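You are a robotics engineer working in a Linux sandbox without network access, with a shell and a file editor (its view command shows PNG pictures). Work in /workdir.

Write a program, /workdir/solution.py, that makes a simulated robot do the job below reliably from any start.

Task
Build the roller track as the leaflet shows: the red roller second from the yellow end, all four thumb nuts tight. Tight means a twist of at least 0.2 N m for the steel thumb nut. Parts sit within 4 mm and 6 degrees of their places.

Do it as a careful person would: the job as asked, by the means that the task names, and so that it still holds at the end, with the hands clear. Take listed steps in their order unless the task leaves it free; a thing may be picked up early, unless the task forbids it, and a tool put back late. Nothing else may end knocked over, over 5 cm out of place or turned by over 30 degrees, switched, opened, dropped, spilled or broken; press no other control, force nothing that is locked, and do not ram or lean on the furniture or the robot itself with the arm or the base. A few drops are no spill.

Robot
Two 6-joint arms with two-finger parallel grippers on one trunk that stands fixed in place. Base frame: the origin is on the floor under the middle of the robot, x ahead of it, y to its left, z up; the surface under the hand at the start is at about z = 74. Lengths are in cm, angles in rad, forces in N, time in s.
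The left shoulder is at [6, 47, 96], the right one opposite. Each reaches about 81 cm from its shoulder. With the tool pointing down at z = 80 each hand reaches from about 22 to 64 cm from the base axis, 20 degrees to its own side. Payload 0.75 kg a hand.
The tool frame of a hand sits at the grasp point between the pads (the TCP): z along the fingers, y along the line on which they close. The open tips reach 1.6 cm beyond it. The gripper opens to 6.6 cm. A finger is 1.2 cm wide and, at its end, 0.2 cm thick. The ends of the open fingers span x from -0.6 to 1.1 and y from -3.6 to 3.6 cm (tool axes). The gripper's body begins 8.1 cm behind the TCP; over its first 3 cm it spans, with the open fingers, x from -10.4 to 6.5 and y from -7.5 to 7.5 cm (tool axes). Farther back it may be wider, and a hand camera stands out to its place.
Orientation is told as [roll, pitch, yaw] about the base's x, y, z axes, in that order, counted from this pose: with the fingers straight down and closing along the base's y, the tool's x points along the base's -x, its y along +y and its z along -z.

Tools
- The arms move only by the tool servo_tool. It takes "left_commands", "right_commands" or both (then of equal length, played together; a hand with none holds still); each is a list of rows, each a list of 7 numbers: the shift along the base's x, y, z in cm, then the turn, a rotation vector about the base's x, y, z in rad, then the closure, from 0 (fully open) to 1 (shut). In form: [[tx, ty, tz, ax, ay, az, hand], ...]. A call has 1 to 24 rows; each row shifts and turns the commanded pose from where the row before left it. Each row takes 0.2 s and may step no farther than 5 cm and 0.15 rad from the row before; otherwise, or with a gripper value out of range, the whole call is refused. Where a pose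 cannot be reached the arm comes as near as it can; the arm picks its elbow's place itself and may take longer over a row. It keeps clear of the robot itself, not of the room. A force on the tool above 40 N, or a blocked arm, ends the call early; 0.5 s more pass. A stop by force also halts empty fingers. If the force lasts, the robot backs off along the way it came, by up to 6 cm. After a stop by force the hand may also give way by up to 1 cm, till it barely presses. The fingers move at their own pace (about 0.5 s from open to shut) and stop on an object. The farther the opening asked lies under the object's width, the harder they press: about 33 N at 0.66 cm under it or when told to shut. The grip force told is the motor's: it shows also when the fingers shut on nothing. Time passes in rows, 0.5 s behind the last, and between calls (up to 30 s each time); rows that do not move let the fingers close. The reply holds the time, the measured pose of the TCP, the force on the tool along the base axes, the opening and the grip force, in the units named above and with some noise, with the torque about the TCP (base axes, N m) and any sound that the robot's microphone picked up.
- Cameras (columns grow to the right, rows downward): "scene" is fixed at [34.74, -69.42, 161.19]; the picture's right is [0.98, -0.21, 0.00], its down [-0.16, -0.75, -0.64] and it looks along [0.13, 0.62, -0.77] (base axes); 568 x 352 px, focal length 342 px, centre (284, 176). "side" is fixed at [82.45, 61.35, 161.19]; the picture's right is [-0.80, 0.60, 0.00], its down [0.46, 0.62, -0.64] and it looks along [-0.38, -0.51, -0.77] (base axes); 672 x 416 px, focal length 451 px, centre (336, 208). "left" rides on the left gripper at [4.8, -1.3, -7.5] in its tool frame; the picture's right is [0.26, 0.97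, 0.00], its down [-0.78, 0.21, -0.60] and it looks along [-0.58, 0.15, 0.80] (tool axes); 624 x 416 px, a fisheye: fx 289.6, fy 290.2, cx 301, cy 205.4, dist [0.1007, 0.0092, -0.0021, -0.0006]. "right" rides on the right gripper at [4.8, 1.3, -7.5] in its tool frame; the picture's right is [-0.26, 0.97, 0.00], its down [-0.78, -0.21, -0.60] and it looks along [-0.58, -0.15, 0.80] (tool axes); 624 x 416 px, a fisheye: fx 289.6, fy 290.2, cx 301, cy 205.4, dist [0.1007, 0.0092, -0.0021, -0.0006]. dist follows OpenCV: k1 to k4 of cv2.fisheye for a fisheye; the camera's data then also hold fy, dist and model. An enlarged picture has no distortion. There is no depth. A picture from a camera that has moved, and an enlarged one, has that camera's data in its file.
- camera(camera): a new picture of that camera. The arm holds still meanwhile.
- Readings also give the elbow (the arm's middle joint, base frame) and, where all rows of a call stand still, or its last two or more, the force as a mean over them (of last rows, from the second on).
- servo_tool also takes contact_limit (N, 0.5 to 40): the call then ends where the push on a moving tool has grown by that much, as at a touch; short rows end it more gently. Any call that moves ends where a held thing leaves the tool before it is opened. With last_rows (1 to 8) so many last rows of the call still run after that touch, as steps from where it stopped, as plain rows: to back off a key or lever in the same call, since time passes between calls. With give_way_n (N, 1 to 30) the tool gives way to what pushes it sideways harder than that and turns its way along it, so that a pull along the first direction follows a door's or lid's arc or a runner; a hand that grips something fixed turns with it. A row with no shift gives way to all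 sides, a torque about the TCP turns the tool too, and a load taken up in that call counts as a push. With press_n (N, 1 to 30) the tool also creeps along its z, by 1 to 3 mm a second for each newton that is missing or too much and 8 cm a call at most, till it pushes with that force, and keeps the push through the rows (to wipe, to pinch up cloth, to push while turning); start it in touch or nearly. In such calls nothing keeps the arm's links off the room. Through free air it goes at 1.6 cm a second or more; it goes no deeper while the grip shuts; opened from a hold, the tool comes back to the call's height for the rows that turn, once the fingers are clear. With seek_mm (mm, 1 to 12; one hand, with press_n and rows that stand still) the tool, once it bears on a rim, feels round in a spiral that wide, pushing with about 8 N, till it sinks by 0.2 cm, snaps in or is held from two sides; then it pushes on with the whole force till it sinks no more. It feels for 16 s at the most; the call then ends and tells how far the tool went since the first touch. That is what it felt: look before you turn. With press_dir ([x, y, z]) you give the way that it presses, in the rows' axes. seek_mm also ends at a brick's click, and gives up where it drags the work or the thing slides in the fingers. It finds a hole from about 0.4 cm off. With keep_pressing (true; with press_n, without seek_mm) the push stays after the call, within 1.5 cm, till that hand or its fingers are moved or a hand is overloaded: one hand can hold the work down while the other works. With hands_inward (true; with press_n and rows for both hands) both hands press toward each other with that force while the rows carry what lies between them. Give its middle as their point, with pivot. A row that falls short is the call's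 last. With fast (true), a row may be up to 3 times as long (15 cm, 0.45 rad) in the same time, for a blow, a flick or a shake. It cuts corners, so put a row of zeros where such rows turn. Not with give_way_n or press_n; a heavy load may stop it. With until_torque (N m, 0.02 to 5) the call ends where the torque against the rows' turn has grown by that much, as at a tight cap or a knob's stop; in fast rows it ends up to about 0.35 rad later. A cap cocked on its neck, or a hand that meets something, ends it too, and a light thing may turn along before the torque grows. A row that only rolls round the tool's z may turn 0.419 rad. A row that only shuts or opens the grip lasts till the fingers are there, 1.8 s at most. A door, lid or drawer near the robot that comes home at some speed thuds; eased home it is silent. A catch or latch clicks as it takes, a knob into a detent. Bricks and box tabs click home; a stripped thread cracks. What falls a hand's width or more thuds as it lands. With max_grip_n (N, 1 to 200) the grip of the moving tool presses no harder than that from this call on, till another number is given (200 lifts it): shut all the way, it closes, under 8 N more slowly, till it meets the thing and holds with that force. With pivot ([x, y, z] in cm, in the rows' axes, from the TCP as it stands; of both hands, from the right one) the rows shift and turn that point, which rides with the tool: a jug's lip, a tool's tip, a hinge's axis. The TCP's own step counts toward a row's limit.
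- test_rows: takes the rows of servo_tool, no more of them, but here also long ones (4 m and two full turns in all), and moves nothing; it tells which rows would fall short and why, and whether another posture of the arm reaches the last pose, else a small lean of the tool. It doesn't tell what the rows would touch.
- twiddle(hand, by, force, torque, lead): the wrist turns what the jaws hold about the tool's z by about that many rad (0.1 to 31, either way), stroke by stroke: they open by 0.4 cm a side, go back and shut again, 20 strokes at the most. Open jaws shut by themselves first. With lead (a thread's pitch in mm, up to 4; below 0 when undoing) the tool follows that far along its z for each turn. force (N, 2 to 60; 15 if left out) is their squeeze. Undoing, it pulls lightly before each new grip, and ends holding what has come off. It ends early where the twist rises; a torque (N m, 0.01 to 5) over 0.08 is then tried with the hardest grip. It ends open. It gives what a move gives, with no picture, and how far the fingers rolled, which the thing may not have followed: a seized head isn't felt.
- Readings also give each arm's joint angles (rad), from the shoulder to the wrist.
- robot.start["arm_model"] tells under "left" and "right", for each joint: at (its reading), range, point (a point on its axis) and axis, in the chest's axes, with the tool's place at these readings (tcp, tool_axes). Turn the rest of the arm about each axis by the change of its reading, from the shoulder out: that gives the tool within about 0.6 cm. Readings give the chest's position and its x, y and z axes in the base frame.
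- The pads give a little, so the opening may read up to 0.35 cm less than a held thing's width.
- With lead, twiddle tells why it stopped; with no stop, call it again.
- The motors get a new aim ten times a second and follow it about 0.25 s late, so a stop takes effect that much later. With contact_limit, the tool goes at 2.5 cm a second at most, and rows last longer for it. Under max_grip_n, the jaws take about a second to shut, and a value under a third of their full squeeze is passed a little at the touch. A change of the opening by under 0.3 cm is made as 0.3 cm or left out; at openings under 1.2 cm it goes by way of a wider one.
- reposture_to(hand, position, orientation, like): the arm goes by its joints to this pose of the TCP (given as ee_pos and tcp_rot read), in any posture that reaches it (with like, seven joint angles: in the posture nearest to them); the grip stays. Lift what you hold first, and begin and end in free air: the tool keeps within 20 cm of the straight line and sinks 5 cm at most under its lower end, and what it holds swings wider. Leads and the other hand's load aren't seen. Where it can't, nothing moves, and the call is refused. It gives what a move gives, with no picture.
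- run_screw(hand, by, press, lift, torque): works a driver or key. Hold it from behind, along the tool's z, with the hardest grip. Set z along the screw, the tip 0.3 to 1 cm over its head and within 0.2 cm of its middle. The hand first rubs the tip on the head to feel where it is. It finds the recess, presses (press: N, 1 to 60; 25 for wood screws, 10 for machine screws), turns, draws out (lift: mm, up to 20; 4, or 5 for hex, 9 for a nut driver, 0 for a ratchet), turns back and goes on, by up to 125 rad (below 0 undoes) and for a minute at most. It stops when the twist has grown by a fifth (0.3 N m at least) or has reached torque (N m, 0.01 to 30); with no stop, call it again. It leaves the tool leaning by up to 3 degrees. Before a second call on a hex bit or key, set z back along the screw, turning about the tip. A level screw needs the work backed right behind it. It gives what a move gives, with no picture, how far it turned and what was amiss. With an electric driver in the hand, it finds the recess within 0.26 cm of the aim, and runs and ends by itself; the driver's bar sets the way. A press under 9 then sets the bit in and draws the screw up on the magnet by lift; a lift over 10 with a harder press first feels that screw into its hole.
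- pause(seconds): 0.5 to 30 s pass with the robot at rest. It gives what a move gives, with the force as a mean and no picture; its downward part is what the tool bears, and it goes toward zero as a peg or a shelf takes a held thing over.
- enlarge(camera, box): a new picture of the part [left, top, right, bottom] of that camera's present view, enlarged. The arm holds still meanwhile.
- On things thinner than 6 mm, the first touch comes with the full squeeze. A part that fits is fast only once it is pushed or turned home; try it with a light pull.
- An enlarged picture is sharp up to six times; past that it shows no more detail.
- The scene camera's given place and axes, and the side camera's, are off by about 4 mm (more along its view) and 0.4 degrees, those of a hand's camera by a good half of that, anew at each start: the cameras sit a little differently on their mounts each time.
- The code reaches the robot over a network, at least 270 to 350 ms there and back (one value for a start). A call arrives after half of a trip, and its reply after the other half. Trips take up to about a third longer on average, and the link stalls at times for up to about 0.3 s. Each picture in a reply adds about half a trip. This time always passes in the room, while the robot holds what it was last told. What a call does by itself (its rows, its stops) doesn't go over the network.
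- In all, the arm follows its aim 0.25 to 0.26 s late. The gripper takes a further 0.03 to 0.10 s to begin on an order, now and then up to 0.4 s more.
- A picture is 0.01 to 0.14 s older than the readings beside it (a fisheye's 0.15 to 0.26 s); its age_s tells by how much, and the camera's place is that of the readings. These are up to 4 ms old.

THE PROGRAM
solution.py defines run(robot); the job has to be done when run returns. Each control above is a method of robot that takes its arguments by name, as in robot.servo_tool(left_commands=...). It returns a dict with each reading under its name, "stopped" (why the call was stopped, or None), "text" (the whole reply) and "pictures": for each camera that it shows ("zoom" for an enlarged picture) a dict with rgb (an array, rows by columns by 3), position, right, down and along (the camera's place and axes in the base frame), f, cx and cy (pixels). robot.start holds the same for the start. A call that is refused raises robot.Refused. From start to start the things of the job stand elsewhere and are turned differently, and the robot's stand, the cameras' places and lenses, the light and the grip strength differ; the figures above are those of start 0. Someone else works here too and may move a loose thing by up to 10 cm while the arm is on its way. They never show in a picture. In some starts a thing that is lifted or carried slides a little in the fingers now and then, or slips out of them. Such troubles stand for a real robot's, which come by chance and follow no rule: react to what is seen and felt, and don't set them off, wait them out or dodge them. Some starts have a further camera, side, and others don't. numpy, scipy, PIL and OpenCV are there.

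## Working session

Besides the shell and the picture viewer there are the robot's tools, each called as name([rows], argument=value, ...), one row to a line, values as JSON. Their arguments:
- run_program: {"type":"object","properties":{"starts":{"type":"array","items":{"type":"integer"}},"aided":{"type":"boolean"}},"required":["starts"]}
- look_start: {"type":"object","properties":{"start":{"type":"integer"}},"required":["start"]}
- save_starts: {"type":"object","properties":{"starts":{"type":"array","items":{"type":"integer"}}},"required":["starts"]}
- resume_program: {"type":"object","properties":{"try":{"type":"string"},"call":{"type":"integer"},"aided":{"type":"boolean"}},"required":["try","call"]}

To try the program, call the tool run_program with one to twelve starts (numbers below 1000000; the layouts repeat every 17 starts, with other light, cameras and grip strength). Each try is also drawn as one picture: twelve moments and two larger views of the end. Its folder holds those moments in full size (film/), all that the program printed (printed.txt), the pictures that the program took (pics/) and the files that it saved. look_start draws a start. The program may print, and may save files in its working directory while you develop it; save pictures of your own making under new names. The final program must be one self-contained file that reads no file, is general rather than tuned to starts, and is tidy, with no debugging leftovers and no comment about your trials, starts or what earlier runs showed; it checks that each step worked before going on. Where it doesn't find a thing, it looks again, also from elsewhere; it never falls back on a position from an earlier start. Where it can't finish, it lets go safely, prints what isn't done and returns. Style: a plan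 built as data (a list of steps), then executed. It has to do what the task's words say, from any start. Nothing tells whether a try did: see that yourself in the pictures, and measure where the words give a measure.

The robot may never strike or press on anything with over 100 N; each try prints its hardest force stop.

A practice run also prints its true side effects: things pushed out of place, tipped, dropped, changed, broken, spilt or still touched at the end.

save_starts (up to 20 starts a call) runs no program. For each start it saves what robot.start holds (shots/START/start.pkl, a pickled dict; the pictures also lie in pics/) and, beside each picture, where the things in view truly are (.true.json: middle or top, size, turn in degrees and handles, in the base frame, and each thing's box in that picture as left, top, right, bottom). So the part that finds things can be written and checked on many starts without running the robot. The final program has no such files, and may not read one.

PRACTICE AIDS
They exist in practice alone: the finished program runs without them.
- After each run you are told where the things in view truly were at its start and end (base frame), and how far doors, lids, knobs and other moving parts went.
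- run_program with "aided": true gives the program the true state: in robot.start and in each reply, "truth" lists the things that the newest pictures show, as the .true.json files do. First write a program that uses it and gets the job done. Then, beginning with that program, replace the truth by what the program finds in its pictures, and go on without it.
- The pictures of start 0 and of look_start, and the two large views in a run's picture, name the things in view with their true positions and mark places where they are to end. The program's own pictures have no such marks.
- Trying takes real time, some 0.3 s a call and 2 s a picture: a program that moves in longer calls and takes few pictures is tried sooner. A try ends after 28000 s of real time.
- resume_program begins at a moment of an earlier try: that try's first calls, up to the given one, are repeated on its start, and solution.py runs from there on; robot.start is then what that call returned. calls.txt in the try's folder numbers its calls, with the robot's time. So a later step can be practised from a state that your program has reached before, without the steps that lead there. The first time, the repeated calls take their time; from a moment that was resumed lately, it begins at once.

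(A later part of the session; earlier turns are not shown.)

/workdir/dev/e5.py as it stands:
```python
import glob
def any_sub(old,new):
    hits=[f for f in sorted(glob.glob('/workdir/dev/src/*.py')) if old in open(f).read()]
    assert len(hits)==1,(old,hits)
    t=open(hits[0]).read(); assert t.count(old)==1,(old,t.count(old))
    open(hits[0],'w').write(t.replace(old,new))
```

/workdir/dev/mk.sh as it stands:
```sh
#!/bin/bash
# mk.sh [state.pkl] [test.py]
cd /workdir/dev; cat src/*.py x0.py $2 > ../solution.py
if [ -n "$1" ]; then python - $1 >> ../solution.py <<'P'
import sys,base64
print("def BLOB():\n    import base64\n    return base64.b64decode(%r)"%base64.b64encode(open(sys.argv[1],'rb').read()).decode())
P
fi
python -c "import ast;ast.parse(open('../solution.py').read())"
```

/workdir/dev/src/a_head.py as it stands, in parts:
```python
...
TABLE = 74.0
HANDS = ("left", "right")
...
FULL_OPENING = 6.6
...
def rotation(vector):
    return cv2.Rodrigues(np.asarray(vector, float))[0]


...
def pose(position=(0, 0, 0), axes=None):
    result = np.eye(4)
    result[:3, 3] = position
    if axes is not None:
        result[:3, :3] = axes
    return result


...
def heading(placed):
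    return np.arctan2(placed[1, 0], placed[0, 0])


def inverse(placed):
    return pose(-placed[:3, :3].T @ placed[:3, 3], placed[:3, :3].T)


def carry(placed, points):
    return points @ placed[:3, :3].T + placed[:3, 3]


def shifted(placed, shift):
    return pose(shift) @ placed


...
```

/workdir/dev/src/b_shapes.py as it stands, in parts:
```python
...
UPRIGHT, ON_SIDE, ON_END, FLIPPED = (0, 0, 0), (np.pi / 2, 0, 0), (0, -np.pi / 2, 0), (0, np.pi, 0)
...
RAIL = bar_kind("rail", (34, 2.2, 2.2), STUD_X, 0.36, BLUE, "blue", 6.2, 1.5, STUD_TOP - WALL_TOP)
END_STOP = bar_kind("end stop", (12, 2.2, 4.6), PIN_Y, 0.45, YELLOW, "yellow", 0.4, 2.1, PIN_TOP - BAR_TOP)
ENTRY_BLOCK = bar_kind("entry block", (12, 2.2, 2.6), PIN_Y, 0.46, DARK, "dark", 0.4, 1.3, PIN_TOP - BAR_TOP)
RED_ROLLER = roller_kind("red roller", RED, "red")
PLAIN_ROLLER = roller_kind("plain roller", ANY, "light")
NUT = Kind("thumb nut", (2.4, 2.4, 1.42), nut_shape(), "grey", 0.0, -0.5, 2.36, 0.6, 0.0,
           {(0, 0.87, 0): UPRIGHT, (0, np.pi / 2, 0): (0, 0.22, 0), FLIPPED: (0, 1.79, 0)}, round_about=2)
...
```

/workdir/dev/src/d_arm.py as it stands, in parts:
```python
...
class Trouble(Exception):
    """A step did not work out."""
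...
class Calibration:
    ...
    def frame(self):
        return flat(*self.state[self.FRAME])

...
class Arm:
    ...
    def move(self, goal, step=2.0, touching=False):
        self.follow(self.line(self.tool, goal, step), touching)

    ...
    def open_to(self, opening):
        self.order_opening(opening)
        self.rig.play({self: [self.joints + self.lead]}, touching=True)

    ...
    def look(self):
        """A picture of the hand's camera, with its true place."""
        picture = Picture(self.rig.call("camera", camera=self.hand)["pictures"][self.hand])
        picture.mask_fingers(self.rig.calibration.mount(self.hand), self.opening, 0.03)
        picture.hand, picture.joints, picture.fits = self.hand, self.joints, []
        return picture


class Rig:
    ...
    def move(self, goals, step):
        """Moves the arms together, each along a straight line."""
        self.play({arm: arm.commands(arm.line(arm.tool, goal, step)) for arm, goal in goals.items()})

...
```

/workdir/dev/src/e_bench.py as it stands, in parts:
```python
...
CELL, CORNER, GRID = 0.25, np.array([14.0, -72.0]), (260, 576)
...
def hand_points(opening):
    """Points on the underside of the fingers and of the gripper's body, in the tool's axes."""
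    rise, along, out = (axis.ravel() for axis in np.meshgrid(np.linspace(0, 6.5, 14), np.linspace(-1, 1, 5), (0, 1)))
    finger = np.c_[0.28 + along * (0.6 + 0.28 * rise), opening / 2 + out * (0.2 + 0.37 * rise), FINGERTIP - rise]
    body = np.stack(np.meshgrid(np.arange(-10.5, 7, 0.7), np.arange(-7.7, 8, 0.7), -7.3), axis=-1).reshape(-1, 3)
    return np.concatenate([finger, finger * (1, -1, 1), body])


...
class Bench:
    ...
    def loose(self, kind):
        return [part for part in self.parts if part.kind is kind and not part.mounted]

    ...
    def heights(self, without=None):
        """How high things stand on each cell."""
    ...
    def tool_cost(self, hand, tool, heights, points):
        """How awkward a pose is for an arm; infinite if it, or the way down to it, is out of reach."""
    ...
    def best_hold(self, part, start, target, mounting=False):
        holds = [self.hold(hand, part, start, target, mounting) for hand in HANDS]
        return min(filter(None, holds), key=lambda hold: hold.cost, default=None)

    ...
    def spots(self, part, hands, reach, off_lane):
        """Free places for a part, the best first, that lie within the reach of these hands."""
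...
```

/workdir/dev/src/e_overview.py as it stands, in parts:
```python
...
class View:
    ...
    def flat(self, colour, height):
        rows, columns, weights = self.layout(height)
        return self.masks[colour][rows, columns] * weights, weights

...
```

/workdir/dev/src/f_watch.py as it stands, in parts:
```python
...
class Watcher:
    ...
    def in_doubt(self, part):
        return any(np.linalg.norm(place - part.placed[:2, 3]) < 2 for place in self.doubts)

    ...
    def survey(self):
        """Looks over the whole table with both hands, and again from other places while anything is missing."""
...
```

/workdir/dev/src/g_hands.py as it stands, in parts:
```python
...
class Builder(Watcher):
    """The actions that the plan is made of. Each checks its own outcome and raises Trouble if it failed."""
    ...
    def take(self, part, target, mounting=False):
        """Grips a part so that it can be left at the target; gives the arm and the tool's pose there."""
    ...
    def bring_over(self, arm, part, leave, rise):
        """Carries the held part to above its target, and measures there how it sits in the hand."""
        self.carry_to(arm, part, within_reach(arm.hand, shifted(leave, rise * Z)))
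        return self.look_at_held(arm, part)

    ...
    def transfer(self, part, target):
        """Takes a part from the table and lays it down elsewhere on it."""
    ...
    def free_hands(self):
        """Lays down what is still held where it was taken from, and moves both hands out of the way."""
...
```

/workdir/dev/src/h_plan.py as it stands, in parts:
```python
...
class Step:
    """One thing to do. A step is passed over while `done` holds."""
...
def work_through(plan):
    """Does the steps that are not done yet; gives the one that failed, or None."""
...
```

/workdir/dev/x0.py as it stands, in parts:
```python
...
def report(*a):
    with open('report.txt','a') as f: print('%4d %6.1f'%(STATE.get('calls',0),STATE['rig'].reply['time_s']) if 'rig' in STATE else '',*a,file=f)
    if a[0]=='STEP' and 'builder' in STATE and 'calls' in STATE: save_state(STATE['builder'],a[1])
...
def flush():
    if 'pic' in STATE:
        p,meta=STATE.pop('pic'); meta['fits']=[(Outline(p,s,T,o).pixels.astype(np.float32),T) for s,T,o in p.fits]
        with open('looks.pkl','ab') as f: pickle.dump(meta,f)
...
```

```bash
cd /workdir/dev; cat > p.py <<'E'
from e5 import any_sub
any_sub('''        level, turns = part.placed @ inverse(tip), np.arange(12) * np.pi / 6
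        alike = [level @ flat(0, 0, turn, 0) @ tip for turn in turns[::1 if lie == FLIPPED else 12 if kind is NUT else 6]]

        pivot = int(len(grips) > 2)
''','''        level, turns, pivot = part.placed @ inverse(tip), np.arange(12) * np.pi / 6, int(len(grips) > 2)
        symmetry = 12 if lie == FLIPPED else 1 if kind is NUT else 2
        alike = [level @ flat(0, 0, turn, 0) @ tip for turn in turns[::12 // symmetry]]
''')
E
python p.py
cat > t7.py <<'E'
def run(robot):
    b=Builder(robot); b.survey(); bench=b.bench
    seed=int(abs(robot.start['left_ee_pos'][0]*100+robot.start['right_ee_pos'][1]*37+b.calibration.frame()[0,3]*1000))
    rng=np.random.default_rng(seed)
    def truth(p):
        T=[t for t in b.rig.last.get('truth',[]) if t['name']=={'thumb nut':'steel thumb nut','rail':'guide rail'}.get(p.kind.name,p.kind.name)]
        for t in T: report('TRUTH',t['name'],t['centre'],t['yaw'],t['tilt'])
        if p.placed is not None: report('BELIEVED',p.placed[:3,3],round(np.degrees(heading(p.placed))),100*p.placed[2,:3])
    def drop(parts,targets):
        H=bench.heights(); best=None
        for p in parts:
            for lay,tgt in targets(p):
                hold=bench.best_hold(p,p.placed,lay)
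                if hold:
                    for extra in tgt:
                        tool=extra@hold.leave
                        c=hold.cost+bench.tool_cost(hold.hand,tool,bench.heights(p),hand_points(3))
                        if best is None or c<best[0]: best=(c,p,lay,extra)
                if best and best[0]<1.5: break
        c,p,lay,extra=best; report('DROP',p.kind.name,c,lay[:3,3])
        arm,leave=b.take(p,lay); b.bring_over(arm,p,leave,3.0); arm.move(extra@leave); arm.open_to(FULL_OPENING); p.held=None
        arm.move(shifted(arm.tool,-4*arm.tool[:3,2])); arm.look(); truth(p); return p
    def tip(p,angle,rise):
        lays=[p.placed]+bench.spots(p,HANDS,66,False)[:3]
        return [(l,[shifted(l@pose(axes=rotation(s*angle*X))@inverse(l),rise*Z) for s in(1,-1)]) for l in lays]
    def on_frame(p,z,lean):
        F=b.calibration.frame(); out=[]
        for _ in range(12):
            if lean:
                side=-np.sign(F[0,1]); l=F@flat(rng.uniform(-6,6),side*(9.8+p.kind.size[0]*rng.uniform(.1,.3)),np.pi/2+rng.uniform(-.6,.6),0)
            else: l=F@flat(rng.uniform(-9,9),rng.uniform(-8,8),rng.uniform(0,np.pi),0)
            l[2,3]=TABLE+z
            if p.kind is RAIL and not bench.table[tuple(np.round((carry(l,np.array([[17.,0,0],[-17,0,0]]))[:,:2]-CORNER)/CELL).astype(int).clip(0,[259,575]).T)].all(): continue
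            out.append((l,[np.eye(4)]))
        return out
    S={'stop':lambda:drop(bench.loose(END_STOP),lambda p:tip(p,.7,1.0)),
       'entry':lambda:drop(bench.loose(ENTRY_BLOCK),lambda p:tip(p,.95,.8)),
       'rail lean':lambda:drop(bench.loose(RAIL),lambda p:on_frame(p,9.8,1)),
       'roller on':lambda:drop(bench.loose(PLAIN_ROLLER)[1:3],lambda p:on_frame(p,10,0)),
       'red lean':lambda:drop(bench.loose(RED_ROLLER),lambda p:on_frame(p,10,1)),
       'entry on':lambda:drop(bench.loose(ENTRY_BLOCK),lambda p:on_frame(p,9.8,0))}
    for name in ['stop']*int(rng.random()<.7)+list(rng.permutation(list(S)[1:])[:2]):
        report('SCENARIO',name); print('SCENARIO',name)
        try:
            p=S[name]()
            def away():
                for q in bench.loose(p.kind):
                    truth(q)
                for q in bench.loose(p.kind):
                    if b.in_doubt(q) or q.placed[2,3]>TABLE+q.kind.size[2]/2+.8:
                        for s in bench.spots(q,HANDS,66,False)+bench.spots(q,('left',),57,False)+bench.spots(q,('right',),57,False):
                            if bench.best_hold(q,q.placed,s): b.transfer(q,s); truth(q); break
                        else: raise Trouble('no way to take it away')
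            b.free_hands()
            plan=[Step('survey',b.survey),Step('right',b.put_all_right),Step('away',away)]
            for _ in range(3):
                f=work_through(plan); work_through([Step('free',b.free_hands)])
                if f is None: break
            print('RESULT',name,f and f.title); report('RESULT',name,f and f.title)
            if f: break
        except Exception:
            report(traceback.format_exc()); print(traceback.format_exc()[-400:]); work_through([Step('free',b.free_hands)])
    flush()
E
./mk.sh "" t7.py
```

```text
(no output)
```

run_program(starts=[430,431,432,433,434,435,436,437], aided=true)

```text
start 430: the program ran to its end; ended at 920 s after 333 calls; force stops 0; side effects: rt stop on the floor; picture: runs/028_start430/film.png
truly, at the start (base frame, cm): track frame middle [53.3, -5.5, 78.0], turned -89.0 degrees; plain roller middle [48.1, 44.3, 75.5], turned 10.0 degrees; plain roller middle [56.7, 22.5, 76.1], turned -87.0 degrees; plain roller middle [59.5, -29.3, 76.1], turned -109.0 degrees; plain roller middle [57.5, -35.0, 76.1], turned -109.0 degrees; brake roller middle [57.0, 16.6, 76.1], turned -87.0 degrees; plain roller middle [55.5, -40.7, 76.1], turned -109.0 degrees; guide rail middle [33.8, -1.5, 75.1], turned 88.0 degrees; guide rail middle [39.2, -4.5, 75.1], turned -90.0 degrees; end stop middle [41.5, 21.5, 76.3], turned -164.0 degrees; entry block middle [31.9, 25.2, 75.3], turned 9.0 degrees; steel thumb nut middle [32.2, -22.1, 74.7], turned 10.0 degrees; steel thumb nut middle [31.8, -35.7, 74.7], turned -140.0 degrees; steel thumb nut middle [38.5, -24.7, 74.7], turned 175.0 degrees; steel thumb nut middle [37.5, -33.2, 74.7], turned -66.0 degrees; roller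 rest middle [56.7, 22.5, 74.5], turned -87.0 degrees
truly, at the end (base frame, cm): track frame middle [53.3, -5.5, 78.0], turned -89.0 degrees; plain roller middle [48.1, 44.3, 75.5], turned 10.0 degrees; plain roller middle [56.7, 22.5, 76.1], turned -87.0 degrees; plain roller middle [59.5, -29.3, 76.1], turned -109.0 degrees; plain roller middle [57.5, -35.0, 76.1], turned -109.0 degrees; brake roller middle [57.0, 16.6, 76.1], turned -87.0 degrees; plain roller middle [55.5, -40.7, 76.1], turned -109.0 degrees; guide rail middle [33.8, -1.5, 75.1], turned 88.0 degrees; guide rail middle [39.2, -4.5, 75.1], turned -90.0 degrees; end stop middle [27.3, 33.5, 1.1], turned 117.0 degrees; entry block middle [31.9, 25.2, 75.3], turned 9.0 degrees; steel thumb nut middle [32.2, -22.1, 74.7], turned 10.0 degrees; steel thumb nut middle [31.8, -35.7, 74.7], turned -140.0 degrees; steel thumb nut middle [38.5, -24.7, 74.7], turned 175.0 degrees; steel thumb nut middle [37.5, -33.2, 74.7], turned -66.0 degrees; roller rest middle [57.5, -35.0, 74.5], turned -109.0 degrees
SCENARIO stop
right: a move was stopped: stopped in row 1 (left hand): the held thing left the tool; the commanded pose is now the measured one
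survey: not found: end stop
survey: not found: end stop
RESULT stop survey

start 431: the program ran to its end; ended at 116 s after 54 calls; force stops 1, the hardest at 56 N; side effects: none; picture: runs/028_start431/film.png
truly, at the start (base frame, cm): track frame middle [55.1, -3.3, 78.0], turned -81.0 degrees; plain roller middle [48.5, 42.4, 75.5], turned 102.0 degrees; plain roller middle [55.5, 26.0, 76.1], turned -90.0 degrees; plain roller middle [63.2, -27.6, 76.1], turned -81.0 degrees; plain roller middle [64.1, -33.6, 76.1], turned -81.0 degrees; brake roller middle [55.5, 20.0, 76.1], turned -90.0 degrees; plain roller middle [65.1, -39.5, 76.1], turned -81.0 degrees; guide rail middle [31.6, -0.1, 75.1], turned -91.0 degrees; guide rail middle [39.6, -9.9, 75.1], turned -88.0 degrees; end stop middle [43.9, 23.6, 76.3], turned 2.0 degrees; entry block middle [36.7, 26.6, 75.3], turned 148.0 degrees; steel thumb nut middle [38.6, -34.8, 74.7], turned -8.0 degrees; steel thumb nut middle [41.5, -30.5, 74.7], turned -179.0 degrees; steel thumb nut middle [33.1, -27.2, 74.7], turned -151.0 degrees; steel thumb nut middle [49.8, -45.1, 74.7], turned 17.0 degrees; roller rest middle [64.1, -33.6, 74.5], turned -81.0 degrees
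truly, at the end (base frame, cm): track frame middle [55.1, -3.3, 78.0], turned -81.0 degrees; plain roller middle [48.5, 42.4, 75.5], turned 102.0 degrees; plain roller middle [55.7, 26.0, 76.1], turned -90.0 degrees; plain roller middle [63.2, -27.6, 76.1], turned -81.0 degrees; plain roller middle [64.1, -33.6, 76.1], turned -81.0 degrees; brake roller middle [55.6, 20.0, 76.1], turned -90.0 degrees; plain roller middle [65.1, -39.5, 76.1], turned -81.0 degrees; guide rail middle [31.6, -0.1, 75.1], turned -91.0 degrees; guide rail middle [39.6, -9.9, 75.1], turned -88.0 degrees; end stop middle [46.1, 22.6, 76.3], turned 0.0 degrees; entry block middle [36.4, 26.6, 75.3], turned 158.0 degrees; steel thumb nut middle [38.6, -34.8, 74.7], turned -8.0 degrees; steel thumb nut middle [41.5, -30.5, 74.7], turned -179.0 degrees; steel thumb nut middle [33.1, -27.2, 74.7], turned -151.0 degrees; steel thumb nut middle [49.8, -45.1, 74.7], turned 17.0 degrees; roller rest middle [55.5, 26.0, 74.5], turned -90.0 degrees
SCENARIO rail lean
 2280, in run
    p=S[name]()
  File "solution.py", line 2273, in <lambda>
    'rail lean':lambda:drop(bench.loose(RAIL),lambda p:on_frame(p,9.8,1)),
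                       ~~~~^^^^^^^^^^^^^^^^^^^^^^^^^^^^^^^^^^^^^^^^^^^^^^
  File "solution.py", line 2255, in drop
    c,p,lay,extra=best; report('DROP',p.kind.name,c,lay[:3,3])
    ^^^^^^^^^^^^^
TypeError: cannot unpack non-iterable NoneType object

SCENARIO entry
lf.joints + self.lead]}, touching=True)
    ~~~~~~~~~~~~~^^^^^^^^^^^^^^^^^^^^^^^^^^^^^^^^^^^^^^^^^^^^^^^^^^
  File "solution.py", line 878, in play
    raise Trouble(f"a move was stopped: {stopped}")
<run_path>.Trouble: a move was stopped: stopped in row 1 (left hand): the force on the tool passed its limit at 56 N (the readings are from after the stop); the commanded pose is now the measured one

start 432: the program ran to its end; ended at 900 s after 334 calls; force stops 0; side effects: none; picture: runs/028_start432/film.png
truly, at the start (base frame, cm): track frame middle [54.1, 12.1, 78.0], turned -94.0 degrees; plain roller middle [62.2, 57.2, 75.5], turned -75.0 degrees; plain roller middle [49.4, 40.6, 76.1], turned -84.0 degrees; plain roller middle [58.4, -16.2, 76.1], turned -84.0 degrees; plain roller middle [59.0, -22.2, 76.1], turned -84.0 degrees; brake roller middle [49.9, 34.6, 76.1], turned -84.0 degrees; plain roller middle [59.5, -28.1, 76.1], turned -84.0 degrees; guide rail middle [27.6, 11.1, 75.1], turned -91.0 degrees; guide rail middle [37.2, 8.5, 75.1], turned -96.0 degrees; end stop middle [37.7, 37.5, 76.3], turned -4.0 degrees; entry block middle [29.5, 36.8, 75.3], turned -21.0 degrees; steel thumb nut middle [29.7, -21.6, 74.7], turned 176.0 degrees; steel thumb nut middle [36.2, -35.4, 74.7], turned 63.0 degrees; steel thumb nut middle [26.9, -12.1, 74.7], turned 78.0 degrees; steel thumb nut middle [35.2, -26.1, 74.7], turned 59.0 degrees; roller rest middle [59.0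, -22.2, 74.5], turned -84.0 degrees
truly, at the end (base frame, cm): track frame middle [54.1, 12.1, 78.0], turned -94.0 degrees; plain roller middle [62.2, 57.2, 75.5], turned -75.0 degrees; plain roller middle [50.4, 40.8, 76.1], turned -85.0 degrees; plain roller middle [58.4, -16.2, 76.1], turned -84.0 degrees; plain roller middle [59.0, -22.2, 76.1], turned -84.0 degrees; brake roller middle [49.9, 34.7, 76.1], turned -85.0 degrees; plain roller middle [59.5, -28.1, 76.1], turned -84.0 degrees; guide rail middle [27.6, 11.1, 75.1], turned -91.0 degrees; guide rail middle [37.2, 8.5, 75.1], turned -96.0 degrees; end stop middle [36.4, 35.3, 80.0], turned -96.0 degrees; entry block middle [29.5, 36.8, 75.3], turned -21.0 degrees; steel thumb nut middle [29.7, -21.6, 74.7], turned 176.0 degrees; steel thumb nut middle [36.2, -35.4, 74.7], turned 63.0 degrees; steel thumb nut middle [26.9, -12.1, 74.7], turned 78.0 degrees; steel thumb nut middle [35.2, -26.1, 74.7], turned 59.0 degrees; roller rest middle [49.4, 40.7, 74.5], turned -85.0 degrees
SCENARIO stop
right: the end stop cannot be set upright
survey: not found: end stop
survey: not found: end stop
RESULT stop survey

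start 433: the program ran to its end; ended at 851 s after 393 calls; force stops 0; side effects: none; picture: runs/028_start433/film.png
truly, at the start (base frame, cm): track frame middle [53.6, 7.6, 78.0], turned -96.0 degrees; plain roller middle [53.4, 44.7, 76.1], turned -95.0 degrees; plain roller middle [52.9, 38.7, 76.1], turned -95.0 degrees; plain roller middle [57.4, -20.0, 76.1], turned -91.0 degrees; plain roller middle [57.3, -26.0, 76.1], turned -91.0 degrees; brake roller middle [52.4, 32.7, 76.1], turned -95.0 degrees; plain roller middle [57.2, -32.0, 76.1], turned -91.0 degrees; guide rail middle [29.9, 5.1, 75.1], turned -87.0 degrees; guide rail middle [37.3, 6.4, 75.1], turned -93.0 degrees; end stop middle [34.6, 31.5, 76.3], turned 94.0 degrees; entry block middle [33.0, 43.2, 75.3], turned 159.0 degrees; steel thumb nut middle [45.1, -15.9, 74.7], turned 102.0 degrees; steel thumb nut middle [26.9, -19.5, 74.7], turned -104.0 degrees; steel thumb nut middle [37.8, -24.8, 74.7], turned -34.0 degrees; steel thumb nut middle [42.4, -34.9, 74.7], turned -48.0 degrees; roller rest middle [57.3, -26.0, 74.5], turned -91.0 degrees
truly, at the end (base frame, cm): 
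SCENARIO stop
RESULT stop None
SCENARIO entry
RESULT entry None
SCENARIO roller on
survey: not found: plain roller
survey: not found: plain roller
survey: not found: plain roller
RESULT roller on survey

start 434: the program ran to its end; ended at 841 s after 316 calls; force stops 0; side effects: none; picture: runs/028_start434/film.png
truly, at the start (base frame, cm): track frame middle [52.7, -0.7, 78.0], turned -94.0 degrees; plain roller middle [48.4, 38.2, 76.1], turned -69.0 degrees; plain roller middle [50.5, 32.7, 76.1], turned -69.0 degrees; plain roller middle [57.1, -24.5, 76.1], turned -83.0 degrees; plain roller middle [57.8, -30.4, 76.1], turned -83.0 degrees; brake roller middle [52.7, 27.1, 76.1], turned -69.0 degrees; plain roller middle [58.5, -36.4, 76.1], turned -83.0 degrees; guide rail middle [30.2, 0.4, 75.1], turned -94.0 degrees; guide rail middle [36.6, -0.7, 75.1], turned -85.0 degrees; end stop middle [37.2, 26.2, 76.3], turned 7.0 degrees; entry block middle [31.0, 34.2, 75.3], turned 10.0 degrees; steel thumb nut middle [39.6, -28.1, 74.7], turned -32.0 degrees; steel thumb nut middle [30.6, -38.2, 74.7], turned 141.0 degrees; steel thumb nut middle [34.5, -24.6, 74.7], turned -176.0 degrees; steel thumb nut middle [37.3, -32.8, 74.7], turned 90.0 degrees; roller rest middle [57.8, -30.4, 74.5], turned -83.0 degrees
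truly, at the end (base frame, cm): track frame middle [52.7, -0.7, 78.0], turned -94.0 degrees; plain roller middle [48.4, 38.2, 76.1], turned -69.0 degrees; plain roller middle [50.5, 32.7, 76.1], turned -69.0 degrees; plain roller middle [57.1, -24.5, 76.1], turned -83.0 degrees; plain roller middle [57.8, -30.4, 76.1], turned -83.0 degrees; brake roller middle [52.7, 27.1, 76.1], turned -69.0 degrees; plain roller middle [58.5, -36.4, 76.1], turned -83.0 degrees; guide rail middle [30.2, 0.4, 75.1], turned -94.0 degrees; guide rail middle [36.6, -0.7, 75.1], turned -85.0 degrees; end stop middle [36.3, 24.5, 80.0], turned 96.0 degrees; entry block middle [31.0, 34.2, 75.3], turned 10.0 degrees; steel thumb nut middle [39.6, -28.1, 74.7], turned -32.0 degrees; steel thumb nut middle [30.6, -38.2, 74.7], turned 141.0 degrees; steel thumb nut middle [34.5, -24.6, 74.7], turned -176.0 degrees; steel thumb nut middle [37.3, -32.8, 74.7], turned 90.0 degrees; roller rest middle [50.5, 32.7, 74.5], turned -69.0 degrees
SCENARIO stop
right: the end stop cannot be set upright
survey: not found: end stop
right: the grip on the end stop failed
RESULT stop right

start 435: the program ran to its end; ended at 1147 s after 466 calls; force stops 0; side effects: none; picture: runs/028_start435/film.png
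truly, at the start (base frame, cm): track frame middle [49.2, -6.4, 78.0], turned -92.0 degrees; plain roller middle [52.6, 32.1, 76.1], turned -88.0 degrees; plain roller middle [52.8, 26.1, 76.1], turned -88.0 degrees; plain roller middle [51.8, -28.4, 76.1], turned -89.0 degrees; plain roller middle [51.9, -34.4, 76.1], turned -89.0 degrees; brake roller middle [53.1, 20.1, 76.1], turned -88.0 degrees; plain roller middle [56.7, -49.7, 75.5], turned 97.0 degrees; guide rail middle [29.5, -10.9, 75.1], turned -93.0 degrees; guide rail middle [35.9, -5.4, 75.1], turned -91.0 degrees; end stop middle [40.1, 36.8, 76.3], turned 170.0 degrees; entry block middle [34.6, 24.4, 75.3], turned 101.0 degrees; steel thumb nut middle [31.3, -33.7, 74.7], turned -75.0 degrees; steel thumb nut middle [41.4, -41.0, 74.7], turned 121.0 degrees; steel thumb nut middle [39.6, -31.8, 74.7], turned -66.0 degrees; steel thumb nut middle [34.2, -49.4, 74.7], turned 149.0 degrees; roller rest middle [51.9, -34.4, 74.5], turned -89.0 degrees
truly, at the end (base frame, cm): 
SCENARIO entry
RESULT entry None
SCENARIO roller on
survey: not found: plain roller
survey: not found: plain roller
survey: not found: plain roller
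RESULT roller on survey

start 436: the program ran to its end; ended at 1002 s after 393 calls; force stops 0; side effects: none; picture: runs/028_start436/film.png
truly, at the start (base frame, cm): track frame middle [57.6, 6.3, 78.0], turned -86.0 degrees; plain roller middle [57.4, 55.7, 75.5], turned -129.0 degrees; plain roller middle [60.7, 36.2, 76.1], turned -87.0 degrees; plain roller middle [64.2, -21.5, 76.1], turned -112.0 degrees; plain roller middle [62.0, -27.1, 76.1], turned -112.0 degrees; brake roller middle [61.0, 30.2, 76.1], turned -87.0 degrees; plain roller middle [59.8, -32.7, 76.1], turned -112.0 degrees; guide rail middle [32.3, 7.6, 75.1], turned -85.0 degrees; guide rail middle [38.5, 6.4, 75.1], turned -91.0 degrees; end stop middle [41.4, 33.2, 76.3], turned 6.0 degrees; entry block middle [43.9, 49.6, 75.3], turned -160.0 degrees; steel thumb nut middle [46.5, -16.3, 74.7], turned -37.0 degrees; steel thumb nut middle [46.9, -23.8, 74.7], turned -129.0 degrees; steel thumb nut middle [35.3, -29.4, 74.7], turned -170.0 degrees; steel thumb nut middle [47.6, -29.1, 74.7], turned -68.0 degrees
truly, at the end (base frame, cm): track frame middle [57.6, 6.3, 78.0], turned -86.0 degrees; plain roller middle [57.4, 55.7, 75.5], turned -129.0 degrees; plain roller middle [60.7, 36.2, 76.1], turned -87.0 degrees; plain roller middle [64.2, -21.5, 76.1], turned -112.0 degrees; plain roller middle [62.0, -27.1, 76.1], turned -112.0 degrees; brake roller middle [61.0, 30.2, 76.1], turned -87.0 degrees; plain roller middle [59.8, -32.7, 76.1], turned -112.0 degrees; guide rail middle [32.3, 7.6, 75.1], turned -85.0 degrees; guide rail middle [38.5, 6.4, 75.1], turned -91.0 degrees; end stop middle [43.7, -0.3, 76.3], turned 0.0 degrees; entry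 block middle [57.4, 6.7, 75.1], turned -142.0 degrees; steel thumb nut middle [46.5, -16.3, 74.7], turned -37.0 degrees; steel thumb nut middle [46.9, -23.8, 74.7], turned -129.0 degrees; steel thumb nut middle [35.3, -29.4, 74.7], turned -170.0 degrees; steel thumb nut middle [47.6, -29.1, 74.7], turned -68.0 degrees; roller rest middle [60.7, 36.2, 74.5], turned -87.0 degrees
SCENARIO stop
right: the end stop cannot be set upright
RESULT stop None
SCENARIO entry on
right: the entry block cannot be set upright
right: the entry block cannot be set upright
right: the entry block cannot be set upright
RESULT entry on right

start 437: the program ran to its end; ended at 1110 s after 433 calls; force stops 0; side effects: none; picture: runs/028_start437/film.png
truly, at the start (base frame, cm): track frame middle [49.6, 0.6, 78.0], turned -96.0 degrees; plain roller middle [52.0, 35.3, 76.1], turned -95.0 degrees; plain roller middle [51.5, 29.4, 76.1], turned -95.0 degrees; plain roller middle [54.3, -23.9, 76.1], turned -73.0 degrees; plain roller middle [56.1, -29.6, 76.1], turned -73.0 degrees; brake roller middle [50.9, 23.4, 76.1], turned -95.0 degrees; plain roller middle [57.8, -35.4, 76.1], turned -73.0 degrees; guide rail middle [27.9, 1.3, 75.1], turned -84.0 degrees; guide rail middle [34.5, -0.4, 75.1], turned -93.0 degrees; end stop middle [34.1, 32.1, 76.3], turned 95.0 degrees; entry block middle [38.4, 45.9, 75.3], turned 81.0 degrees; steel thumb nut middle [29.2, -20.8, 74.7], turned -84.0 degrees; steel thumb nut middle [40.1, -37.4, 74.7], turned 30.0 degrees; steel thumb nut middle [28.1, -30.6, 74.7], turned -152.0 degrees; steel thumb nut middle [51.4, -47.7, 74.7], turned 170.0 degrees; roller rest middle [51.5, 29.4, 74.5], turned -95.0 degrees
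truly, at the end (base frame, cm): track frame middle [49.6, 0.6, 78.0], turned -96.0 degrees; plain roller middle [52.0, 35.3, 76.1], turned -95.0 degrees; plain roller middle [51.5, 29.4, 76.1], turned -95.0 degrees; plain roller middle [54.3, -23.9, 76.1], turned -73.0 degrees; plain roller middle [56.1, -29.6, 76.1], turned -73.0 degrees; brake roller middle [53.7, -0.1, 75.5], turned -180.0 degrees; plain roller middle [57.8, -35.4, 76.1], turned -73.0 degrees; guide rail middle [27.5, 1.3, 75.1], turned -84.0 degrees; guide rail middle [34.5, -0.4, 75.1], turned -93.0 degrees; end stop middle [46.4, -0.3, 76.3], turned 5.0 degrees; entry block middle [38.4, 45.9, 75.3], turned 81.0 degrees; steel thumb nut middle [29.2, -20.8, 74.7], turned -84.0 degrees; steel thumb nut middle [40.1, -37.4, 74.7], turned 30.0 degrees; steel thumb nut middle [28.1, -30.6, 74.7], turned -152.0 degrees; steel thumb nut middle [51.4, -47.7, 74.7], turned 170.0 degrees; roller rest middle [51.5, 29.4, 74.5], turned -95.0 degrees
SCENARIO stop
RESULT stop None
SCENARIO red lean
away: the red roller does not lie where it was laid
survey: not found: red roller
survey: not found: red roller
RESULT red lean survey
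```

```bash
cd /workdir/runs; for s in 430 432 434 436; do echo == $s; sed -n '/SCENARIO/,$p' 028_start$s/report.txt | grep -v "  frame\|candidate\|   part \|carry\|guess\|earlier" | cut -c1-190 | head -48; done
```

```text
== 430
  37   71.7 SCENARIO stop
  37   71.7 DROP end stop 0.06891966780807923 [41.4 21.6 76.3]
  37   71.7 TAKE end stop left 0.05 [41.4 21.6 76.3] to [41.4 21.6 76.3] 
  39   88.4   holes 0.97
  45   96.1    opening 2.14 24.3 [-1.  -1.3  0.4]
  46   96.1   held end stop q 0.77 n 52 [ 0.4  0.3 -1.5  0.3  7.3  2.2] [-0.   0.   1.9] holes 1.00
  48   99.0   held end stop q 0.73 n 52 [ 0.2 -0.1 -0.3 -0.2  3.9 -0.1] [-0.   0.   1.9] holes 1.00
  52  105.3 TRUTH end stop [41.1, 21.4, 75.1] -164.0 90
  52  105.3 BELIEVED [41.4 21.6 76.3] 107 [ -0.5  -0.1 100. ]
  55  112.0 STEP survey
  82  147.0   lead end stop 0.82 [ 50.  -19.5  80.8] 0
  90  182.0   examine end stop ['0.02', '0.34', '0.00'] [ 52.4 -20.4  75.3] [ -1.  100.   -0.6]
  90  182.0   lead end stop 0.81 [ 51.5 -20.   78.3] 0
  99  222.9   examine end stop ['0.05', '0.23', '0.00'] [ 52.3 -20.4  75.5] [ 4.8 99.9 -1. ]
  99  222.9   lead end stop 0.81 [41.2 21.  76.3] 105
 110  269.8   examine end stop ['0.00', '0.87', '0.00'] [40.9 21.4 75.2] [ -0.1 100.    1. ]
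 110  269.8 STEP right
 119  313.2   examine end stop ['-0.10', '0.91', '0.00'] [41.  21.5 75.1] [  0.7 100.    1. ]
 119  313.2 TURN end stop left 0.27 [39.8 25.6 76.3] [ 0.1 -0.5 -0.9] [40.8 24.4 84.3] [-0.2  0.8 -0.5]
 127  337.2    opening 4.57 24.4 [-0.8  0.2 -0.7]
 130  344.0    lay [-0.4 -1.2 -0.5] [-5.8 11.3  0.4  2.1 -8.8  8.4]
 131  345.1    lay [-0.4 -1.3 -0.6] [ -5.6  12.7  13.5   7.9 -15.    5.7]
 136  351.7 NOTE left hand out of reach, approached as far as the arm can: row 1 (row 1: joint 5 at its end (1 is at the shoulder); short by 1.8 cm and 0.017 rad)
 136  351.7 TURN end stop left 0.41 [41.1 25.4 84.2] [-0.7 -0.2 -0.7] [37.9 24.3 76.9] [ 0.7  0.2 -0.7]
 137  353.8 NOTE left hand out of reach, approached as far as the arm can: row 2 (row 2: joint 5 at its end (1 is at the shoulder); short by 0.8 cm and 0.052 rad)
 140  356.7 NOTE left hand out of reach, approached as far as the arm can: row 1 (row 1: joint 5 at its end (1 is at the shoulder); short by 0.5 cm and 0.052 rad)
 141  358.5 NOTE left hand out of reach, approached as far as the arm can: row 5 (row 5: joint 5 at its end (1 is at the shoulder); short by 2.3 cm and 0.052 rad)
 143  364.2 NOTE left hand out of reach, approached as far as the arm can: row 1 (row 1: joint 6 at its end (1 is at the shoulder); short by 1.3 cm and 0.07 rad)
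 144  365.3 NOTE left hand out of reach, approached as far as the arm can: row 1 (row 1: joint 6 at its end (1 is at the shoulder); short by 0.8 cm and 0.035 rad)
 146  369.1 NOTE left hand out of reach, approached as far as the arm can: row 9 (row 9: the arm would meet the robot's body; short by 0.7 cm and 0.052 rad)
 147  370.1 NOTE left hand out of reach, approached as far as the arm can: row 1 (row 1: the arm would meet the robot's body; short by 0.8 cm and 0.087 rad)
 148  371.2 NOTE left hand out of reach, approached as far as the arm can: row 1 (row 1: the arm would meet the robot's body; short by 1.3 cm and 0.035 rad)
 149  372.5 NOTE heard: thud | stopped in row 1 (left hand): the held thing left the tool; the commanded pose is now the measured one
 149  372.5 TROUBLE right a move was stopped: stopped in row 1 (left hand): the held thing left the tool; the commanded pose is now the measured one
 149  372.5 STEP free
 152  380.1 STEP survey
 179  414.6   lead end stop 0.82 [ 50.2 -19.5  80.8] 0
 187  448.8   examine end stop ['0.03', '0.25', '0.00'] [ 49.7 -20.2  75.1] [  0.6 100.    0. ]
 187  448.8   lead end stop 0.81 [ 51.8 -20.   78.3] 0
 196  489.9   examine end stop ['0.01', '0.27', '0.00'] [ 52.2 -20.3  75.5] [ 5.6 99.8 -0.2]
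 196  489.9   lead end stop 0.50 [ 51.2 -26.2  80.8] 5
 205  528.3   examine end stop ['-0.01', '0.06', '0.00'] [ 51.  -23.4  77.1] [26.3 96.5  1.6]
 231  580.2   lead end stop 0.84 [ 51.5 -20.   78.3] 0
 239  621.6   examine end stop ['0.09', '0.29', '0.00'] [ 52.3 -20.3  75.6] [ 3.8 99.9 -0.4]
 239  621.6 TROUBLE survey not found: end stop
 239  621.6 STEP free
 242  647.5 STEP survey
 269  682.0   lead end stop 0.82 [ 50.  -19.5  80.8] 0
== 432
  37   71.2 SCENARIO stop
  37   71.2 DROP end stop 0.352951291924598 [37.4 37.8 76.2]
  37   71.2 TAKE end stop left 0.23 [37.4 37.8 76.2] to [37.4 37.8 76.2] 
  40   86.4   holes 1.00
  45   92.8    opening 2.15 23.9 [0.3 1.1 0.8]
  46   92.8   held end stop q 0.78 n 50 [ 0.6  0.  -0.5 -7.4 11.8 -5.3] [-0.2  0.   2.1] holes 1.00
  48   95.5   held end stop q 0.70 n 44 [ 0.1 -0.1 -0.2  0.1  3.  -1.1] [-0.2  0.   2.1] holes 0.94
  52  101.5 TRUTH end stop [38.0, 37.6, 75.1] 174.0 90
  52  101.5 BELIEVED [37.4 37.5 76.3] 86 [  0.1   0.  100. ]
  55  108.6 STEP survey
  82  142.0   lead end stop 0.82 [49.5 -5.5 80.8] 175
  90  176.6   examine end stop ['0.02', '0.31', '0.00'] [50.4 -4.3 75.2] [ -1.2 100.   -2.6]
  90  176.6   lead end stop 0.82 [37.5 38.2 76.3] 100
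 101  220.0   examine end stop ['-0.09', '0.81', '0.00'] [37.7 37.6 75. ] [ -0.5 100.   -0.2]
 101  220.0 STEP right
 110  262.7   examine end stop ['-0.07', '0.79', '0.00'] [37.6 37.7 75.1] [ -0.4 100.    0.6]
 110  262.7 TURN end stop left 0.39 [37.2 33.4 76.2] [ 0.1  0.5 -0.9] [36.1 37.2 84.3] [-0.1 -0.9 -0.5]
 119  285.7    opening 4.58 23.5 [ 1.3 -1.8 -0.1]
 122  292.4    lay [1.7 0.6 1. ] [ 4.2 17.2 -2.6  0.8 -8.5 -6. ]
 123  293.4    lay [ 1.8 -0.8  0.7] [  1.4  21.1   7.5  -5.9 -10.7  -7. ]
 137  322.4   examine end stop ['-0.12', '0.15', '0.00'] [33.2 37.7 75.3] [ 2.6 99.9 -4.2]
 137  322.4 TROUBLE right the end stop cannot be set upright
 137  322.4 STEP free
 140  340.6 STEP survey
 167  373.8   lead end stop 0.83 [49.5 -5.5 80.8] 175
 175  407.0   examine end stop ['0.17', '0.41', '0.00'] [50.6 -4.4 75.4] [-1.4 99.9 -3.7]
 175  407.0   lead end stop 0.80 [51.  -5.  78.3] 175
 184  444.7   examine end stop ['0.23', '0.25', '0.00'] [51.1 -4.1 75.4] [ -0.7 100.    2.3]
 211  495.1   lead end stop 0.76 [51.  -5.  78.3] 175
 219  536.9   examine end stop ['0.24', '0.31', '0.00'] [51.7 -4.5 75.2] [ 2.3 99.9 -2.6]
 219  536.9   lead end stop 0.74 [49.5 -5.5 80.8] 175
 228  574.2   examine end stop ['0.11', '0.27', '0.00'] [50.5 -4.2 75.5] [-6.6 99.8  1.9]
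 228  574.2 TROUBLE survey not found: end stop
 228  574.2 STEP free
 232  597.6 STEP survey
 259  631.0   lead end stop 0.85 [49.2 -5.5 80.8] 175
 267  665.1   examine end stop ['0.10', '0.33', '0.00'] [50.6 -4.2 75.5] [-6.4 99.8  2.3]
 267  665.1   lead end stop 0.82 [50.8 -5.  78.3] 175
 276  703.0   examine end stop ['0.21', '0.38', '0.00'] [51.  -4.3 75.7] [-0.8 99.9  4.7]
 303  754.1   lead end stop 0.78 [50.8 -5.  78.3] 175
 311  797.2   examine end stop ['0.16', '0.34', '0.00'] [50.8 -4.3 75.8] [-0.7 99.9  4.8]
 311  797.2   lead end stop 0.75 [49.2 -5.5 80.8] 175
 320  835.4   examine end stop ['0.06', '0.31', '0.00'] [51.8 -4.5 75.3] [  1.9 100.   -1.7]
 320  835.4   lead end stop 0.51 [36.  34.2 76.3] 125
 331  877.2   examine end stop ['-0.10', '0.11', '0.00'] [37.4 31.  75.7] [13.1 99.   5.6]
 331  877.2 TROUBLE survey not found: end stop
 331  877.2 STEP free
 334  899.7 RESULT stop survey
== 434
  37   72.6 SCENARIO stop
  37   72.6 DROP end stop 0.1604893722632053 [38.1 25.6 76.3]
  37   72.6 TAKE end stop left 0.09 [38.1 25.6 76.3] to [38.1 25.6 76.3] 
  40   88.1   holes 1.00
  46   96.1    opening 2.11 33.0 [ 0.9  0.2 -0.3]
  47   96.1   held end stop q 0.85 n 59 [ 0.6 -0.2 -0.9  0.5  7.9 -2.9] [-0.2 -0.   1.9] holes 1.00
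  49   99.0   held end stop q 0.86 n 59 [ 0.2 -0.1 -0.2  0.7  2.1 -0.5] [-0.1 -0.   1.9] holes 1.00
  53  105.2 TRUTH end stop [37.4, 26.3, 75.1] -174.0 90
  53  105.2 BELIEVED [38.1 25.6 76.3] 96 [ -0.3  -0.1 100. ]
  56  112.3 STEP survey
  83  146.9   lead end stop 0.87 [ 50.2 -16.8  78.3] 175
  91  183.8   examine end stop ['0.09', '0.26', '0.00'] [ 49.5 -17.9  75.1] [-1.5 98.6 16.8]
  91  183.8   lead end stop 0.79 [38.8 24.8 76.3] 90
 102  230.1   examine end stop ['0.00', '0.89', '0.00'] [38.3 25.8 75.1] [ -1.8 100.   -0.7]
 102  230.1 STEP right
 111  272.2   examine end stop ['-0.19', '0.89', '0.00'] [38.3 25.7 75.1] [  0.3 100.    0.2]
 111  272.2 TURN end stop left 0.47 [38.7 21.4 76.3] [-0.   0.5 -0.9] [38.9 26.7 84.3] [ 0.1 -0.9 -0.5]
 119  293.0    opening 4.58 33.4 [-0.8 -0.9  0. ]
 122  300.0    lay [ 1.  -1.1  1.4] [  1.6  15.2  -6.6  -8.9  -3.7 -13.1]
 123  301.1    lay [ 1.2 -1.5  1.4] [ -3.1  20.8  -5.   -9.7 -12.8 -21.4]
 137  331.8   examine end stop ['-0.06', '0.19', '0.00'] [43.  24.6 75.2] [  2.3 100.   -0.8]
 137  331.8 TROUBLE right the end stop cannot be set upright
 137  331.8 STEP free
 140  348.2 STEP survey
 167  382.7   lead end stop 0.86 [ 50.2 -16.8  78.3] 175
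 175  418.0   examine end stop ['0.01', '0.26', '0.00'] [ 50.  -18.   75.1] [-1.7 98.6 16.6]
 175  418.0   lead end stop 0.61 [40.5 27.  76.3] 45
 186  466.1   examine end stop ['-0.11', '0.11', '0.00'] [38.9 25.3 76.3] [35.5 93.5  2.4]
 211  516.7   lead end stop 0.86 [ 50.2 -17.   78.3] 175
 219  557.0   examine end stop ['0.05', '0.23', '0.00'] [ 50.7 -18.2  75.1] [  0.9 100.   -1.7]
 219  557.0   lead end stop 0.81 [ 48.8 -16.5  80.8] 175
 228  596.9   examine end stop ['-0.03', '0.33', '0.00'] [ 51.2 -18.3  75.2] [ 0.7 99.9 -3.1]
 228  596.9 TROUBLE survey not found: end stop
 228  596.9 STEP free
 231  622.2 STEP survey
 258  656.8   lead end stop 0.87 [ 50.  -16.8  78.3] 175
 266  693.3   examine end stop ['-0.08', '0.20', '0.00'] [ 49.5 -18.   75. ] [  1.8 100.    1.3]
 266  693.3   lead end stop 0.81 [40.  17.  76.3] 100
 277  739.7   examine end stop ['0.00', '0.90', '0.00'] [39.9 17.2 75.3] [ -0.3 100.    1.6]
 277  739.7 STEP right
 286  780.6   examine end stop ['-0.08', '0.92', '0.00'] [39.9 17.3 75.1] [ -0.1 100.    0.7]
 286  780.6 TURN end stop left 0.33 [39.6 21.8 76.3] [ 0.1 -0.6 -0.8] [37.6 22.9 84.5] [-0.1  0.8 -0.6]
 294  805.7    opening 4.58 33.2 [ 2.5 -0.4 -0.7]
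 297  813.6    lay [-0.9  0.5  2.8] [ -4.9  18.1   2.6   3.2 -17.2   3.5]
 298  814.6    lay [-1.   0.3  2.7] [ -5.7  21.4   2.9  10.3 -20.9   2.1]
 303  821.7 TURN end stop left 0.49 [38.1 24.  84.6] [-0.7 -0.  -0.7] [34.  21.6 76.9] [ 0.6  0.4 -0.7]
 304  824.4 NOTE left hand out of reach, approached as far as the arm can: row 4 (row 4: joint 5 at its end (1 is at the shoulder); short by 0.4 cm and 0.122 rad)
 307  827.3 NOTE left hand out of reach, approached as far as the arm can: row 1 (row 1: joint 5 at its end (1 is at the shoulder); short by 0.4 cm and 0.035 rad)
== 436
  37   71.9 SCENARIO stop
  37   71.9 DROP end stop 0.19737075419540784 [41.2 33.6 76.3]
  37   71.9 TAKE end stop left 0.12 [41.2 33.6 76.3] to [41.2 33.6 76.3] 
  40   86.4   holes 1.00
  46   94.0    opening 2.12 32.5 [-0.4  0.2  0.6]
  47   94.0   held end stop q 0.92 n 53 [ 0.5 -0.6 -1.  -0.5  8.4 -1.3] [-0.2 -0.1  2. ] holes 1.00
  49   96.9   held end stop q 0.91 n 53 [ 0.1 -0.1 -0.2  0.1  2.1 -0.1] [-0.1 -0.1  2. ] holes 1.00
  53  103.8 TRUTH end stop [42.0, 33.3, 75.1] 4.0 90
  53  103.8 BELIEVED [41.2 33.5 76.3] 96 [ -0.1  -0.1 100. ]
  56  110.9 STEP survey
  83  144.6   lead end stop 0.87 [56.8 -9.2 78.3] 5
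  91  181.1   examine end stop ['0.05', '0.27', '0.00'] [58.1 -8.2 75. ] [ 4.4 99.9 -0.8]
  91  181.1   lead end stop 0.81 [42.2 32.2 76.3] 95
 102  228.1   examine end stop ['-0.18', '0.60', '0.00'] [41.8 33.7 75.2] [ -0.2 100.   -0.8]
 102  228.1 STEP right
 111  271.8   examine end stop ['-0.18', '0.01', '0.00'] [40.6 32.2 75.2] [ -1.9 100.    0.5]
 111  271.8 TROUBLE right the end stop cannot be set upright
 111  271.8 STEP free
 114  287.6 STEP survey
 141  321.5   lead end stop 0.85 [56.8 -9.2 78.3] 5
 149  356.7   examine end stop ['0.01', '0.29', '0.00'] [58.  -8.1 75.1] [  1.4 100.   -1. ]
 149  356.7   lead end stop 0.81 [34.2 37.2 76.3] 95
 160  403.9   examine end stop ['0.00', '0.84', '0.00'] [33.7 36.7 75.1] [ -0.1 100.   -0.1]
 160  403.9 STEP right
 169  448.8   examine end stop ['-0.13', '0.78', '0.00'] [33.6 36.7 75. ] [  1.7 100.   -0.3]
 169  448.8 TURN end stop left 0.44 [33.3 41.  76.2] [ 0.  -0.5 -0.9] [33.7 35.5 84.3] [-0.1  0.9 -0.5]
 178  476.4    opening 4.58 33.4 [ 0.2 -0.1 -0.5]
 181  483.2    lay [-0.1 -0.7  0.3] [ -5.3  12.7  -7.2   7.4 -10.2  10.5]
 182  484.3    lay [ 0.1 -0.8  0.2] [ -9.   15.7  -5.3  12.5 -16.3  14. ]
 187  491.6 TURN end stop left 0.51 [34.3 36.6 84.3] [-0.7 -0.  -0.7] [35.4 35.2 76.9] [ 0.6  0.4 -0.7]
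 193  502.3    opening 2.14 33.5 [-0.8  0.3 -1.7]
 196  508.6    lay [ 0.5 -0.8 -0.2] [-3.7 15.1 -3.1 -7.5 -6.9  9.2]
 197  509.7    lay [ 2.  -1.2 -0.5] [ -3.3  18.6   6.2   7.2 -10.5   0.9]
 211  542.5   examine end stop ['0.97', '0.25', '0.00'] [39.1 37.2 76.4] [ -2.2  -0.5 100. ]
 211  542.5 STEP away
 211  542.5 TRUTH end stop [39.3, 36.8, 76.3] 121.0 0
 211  542.5 BELIEVED [39.1 37.2 76.4] -150 [ -2.2  -0.5 100. ]
 211  542.5 TAKE end stop left 0.19 [39.1 37.2 76.4] to [43.5  0.  76.3] 
 217  562.2    opening 2.12 33.3 [ 1.1  0.7 -0.6]
 218  562.2   held end stop q 0.77 n 52 [ 0.4 -0.2 -0.3 -0.1 11.4  2.8] [ 0.1 -0.   2. ] holes 0.90
 221  570.7   held end stop q 0.83 n 52 [ 0.1 -0.2 -0.4  0.1  7.4 -2.8] [ 0.1 -0.   1.9] holes 1.00
 223  573.6    lay [1.6 1.2 0.9] [ 5.6 17.2  6.2 -3.8 -6.5  4.6]
 224  574.6    lay [1.7 1.  0.9] [ 5.  20.5  5.6 -1.3 -8.7  1.7]
 229  579.7 TRUTH end stop [43.7, -0.3, 76.3] 0.0 0
 229  579.7 BELIEVED [43.7  0.  76.3] 90 [ -0.4   0.1 100. ]
 229  579.7 STEP free
 232  586.6 RESULT stop None
 232  586.6 SCENARIO entry on
```

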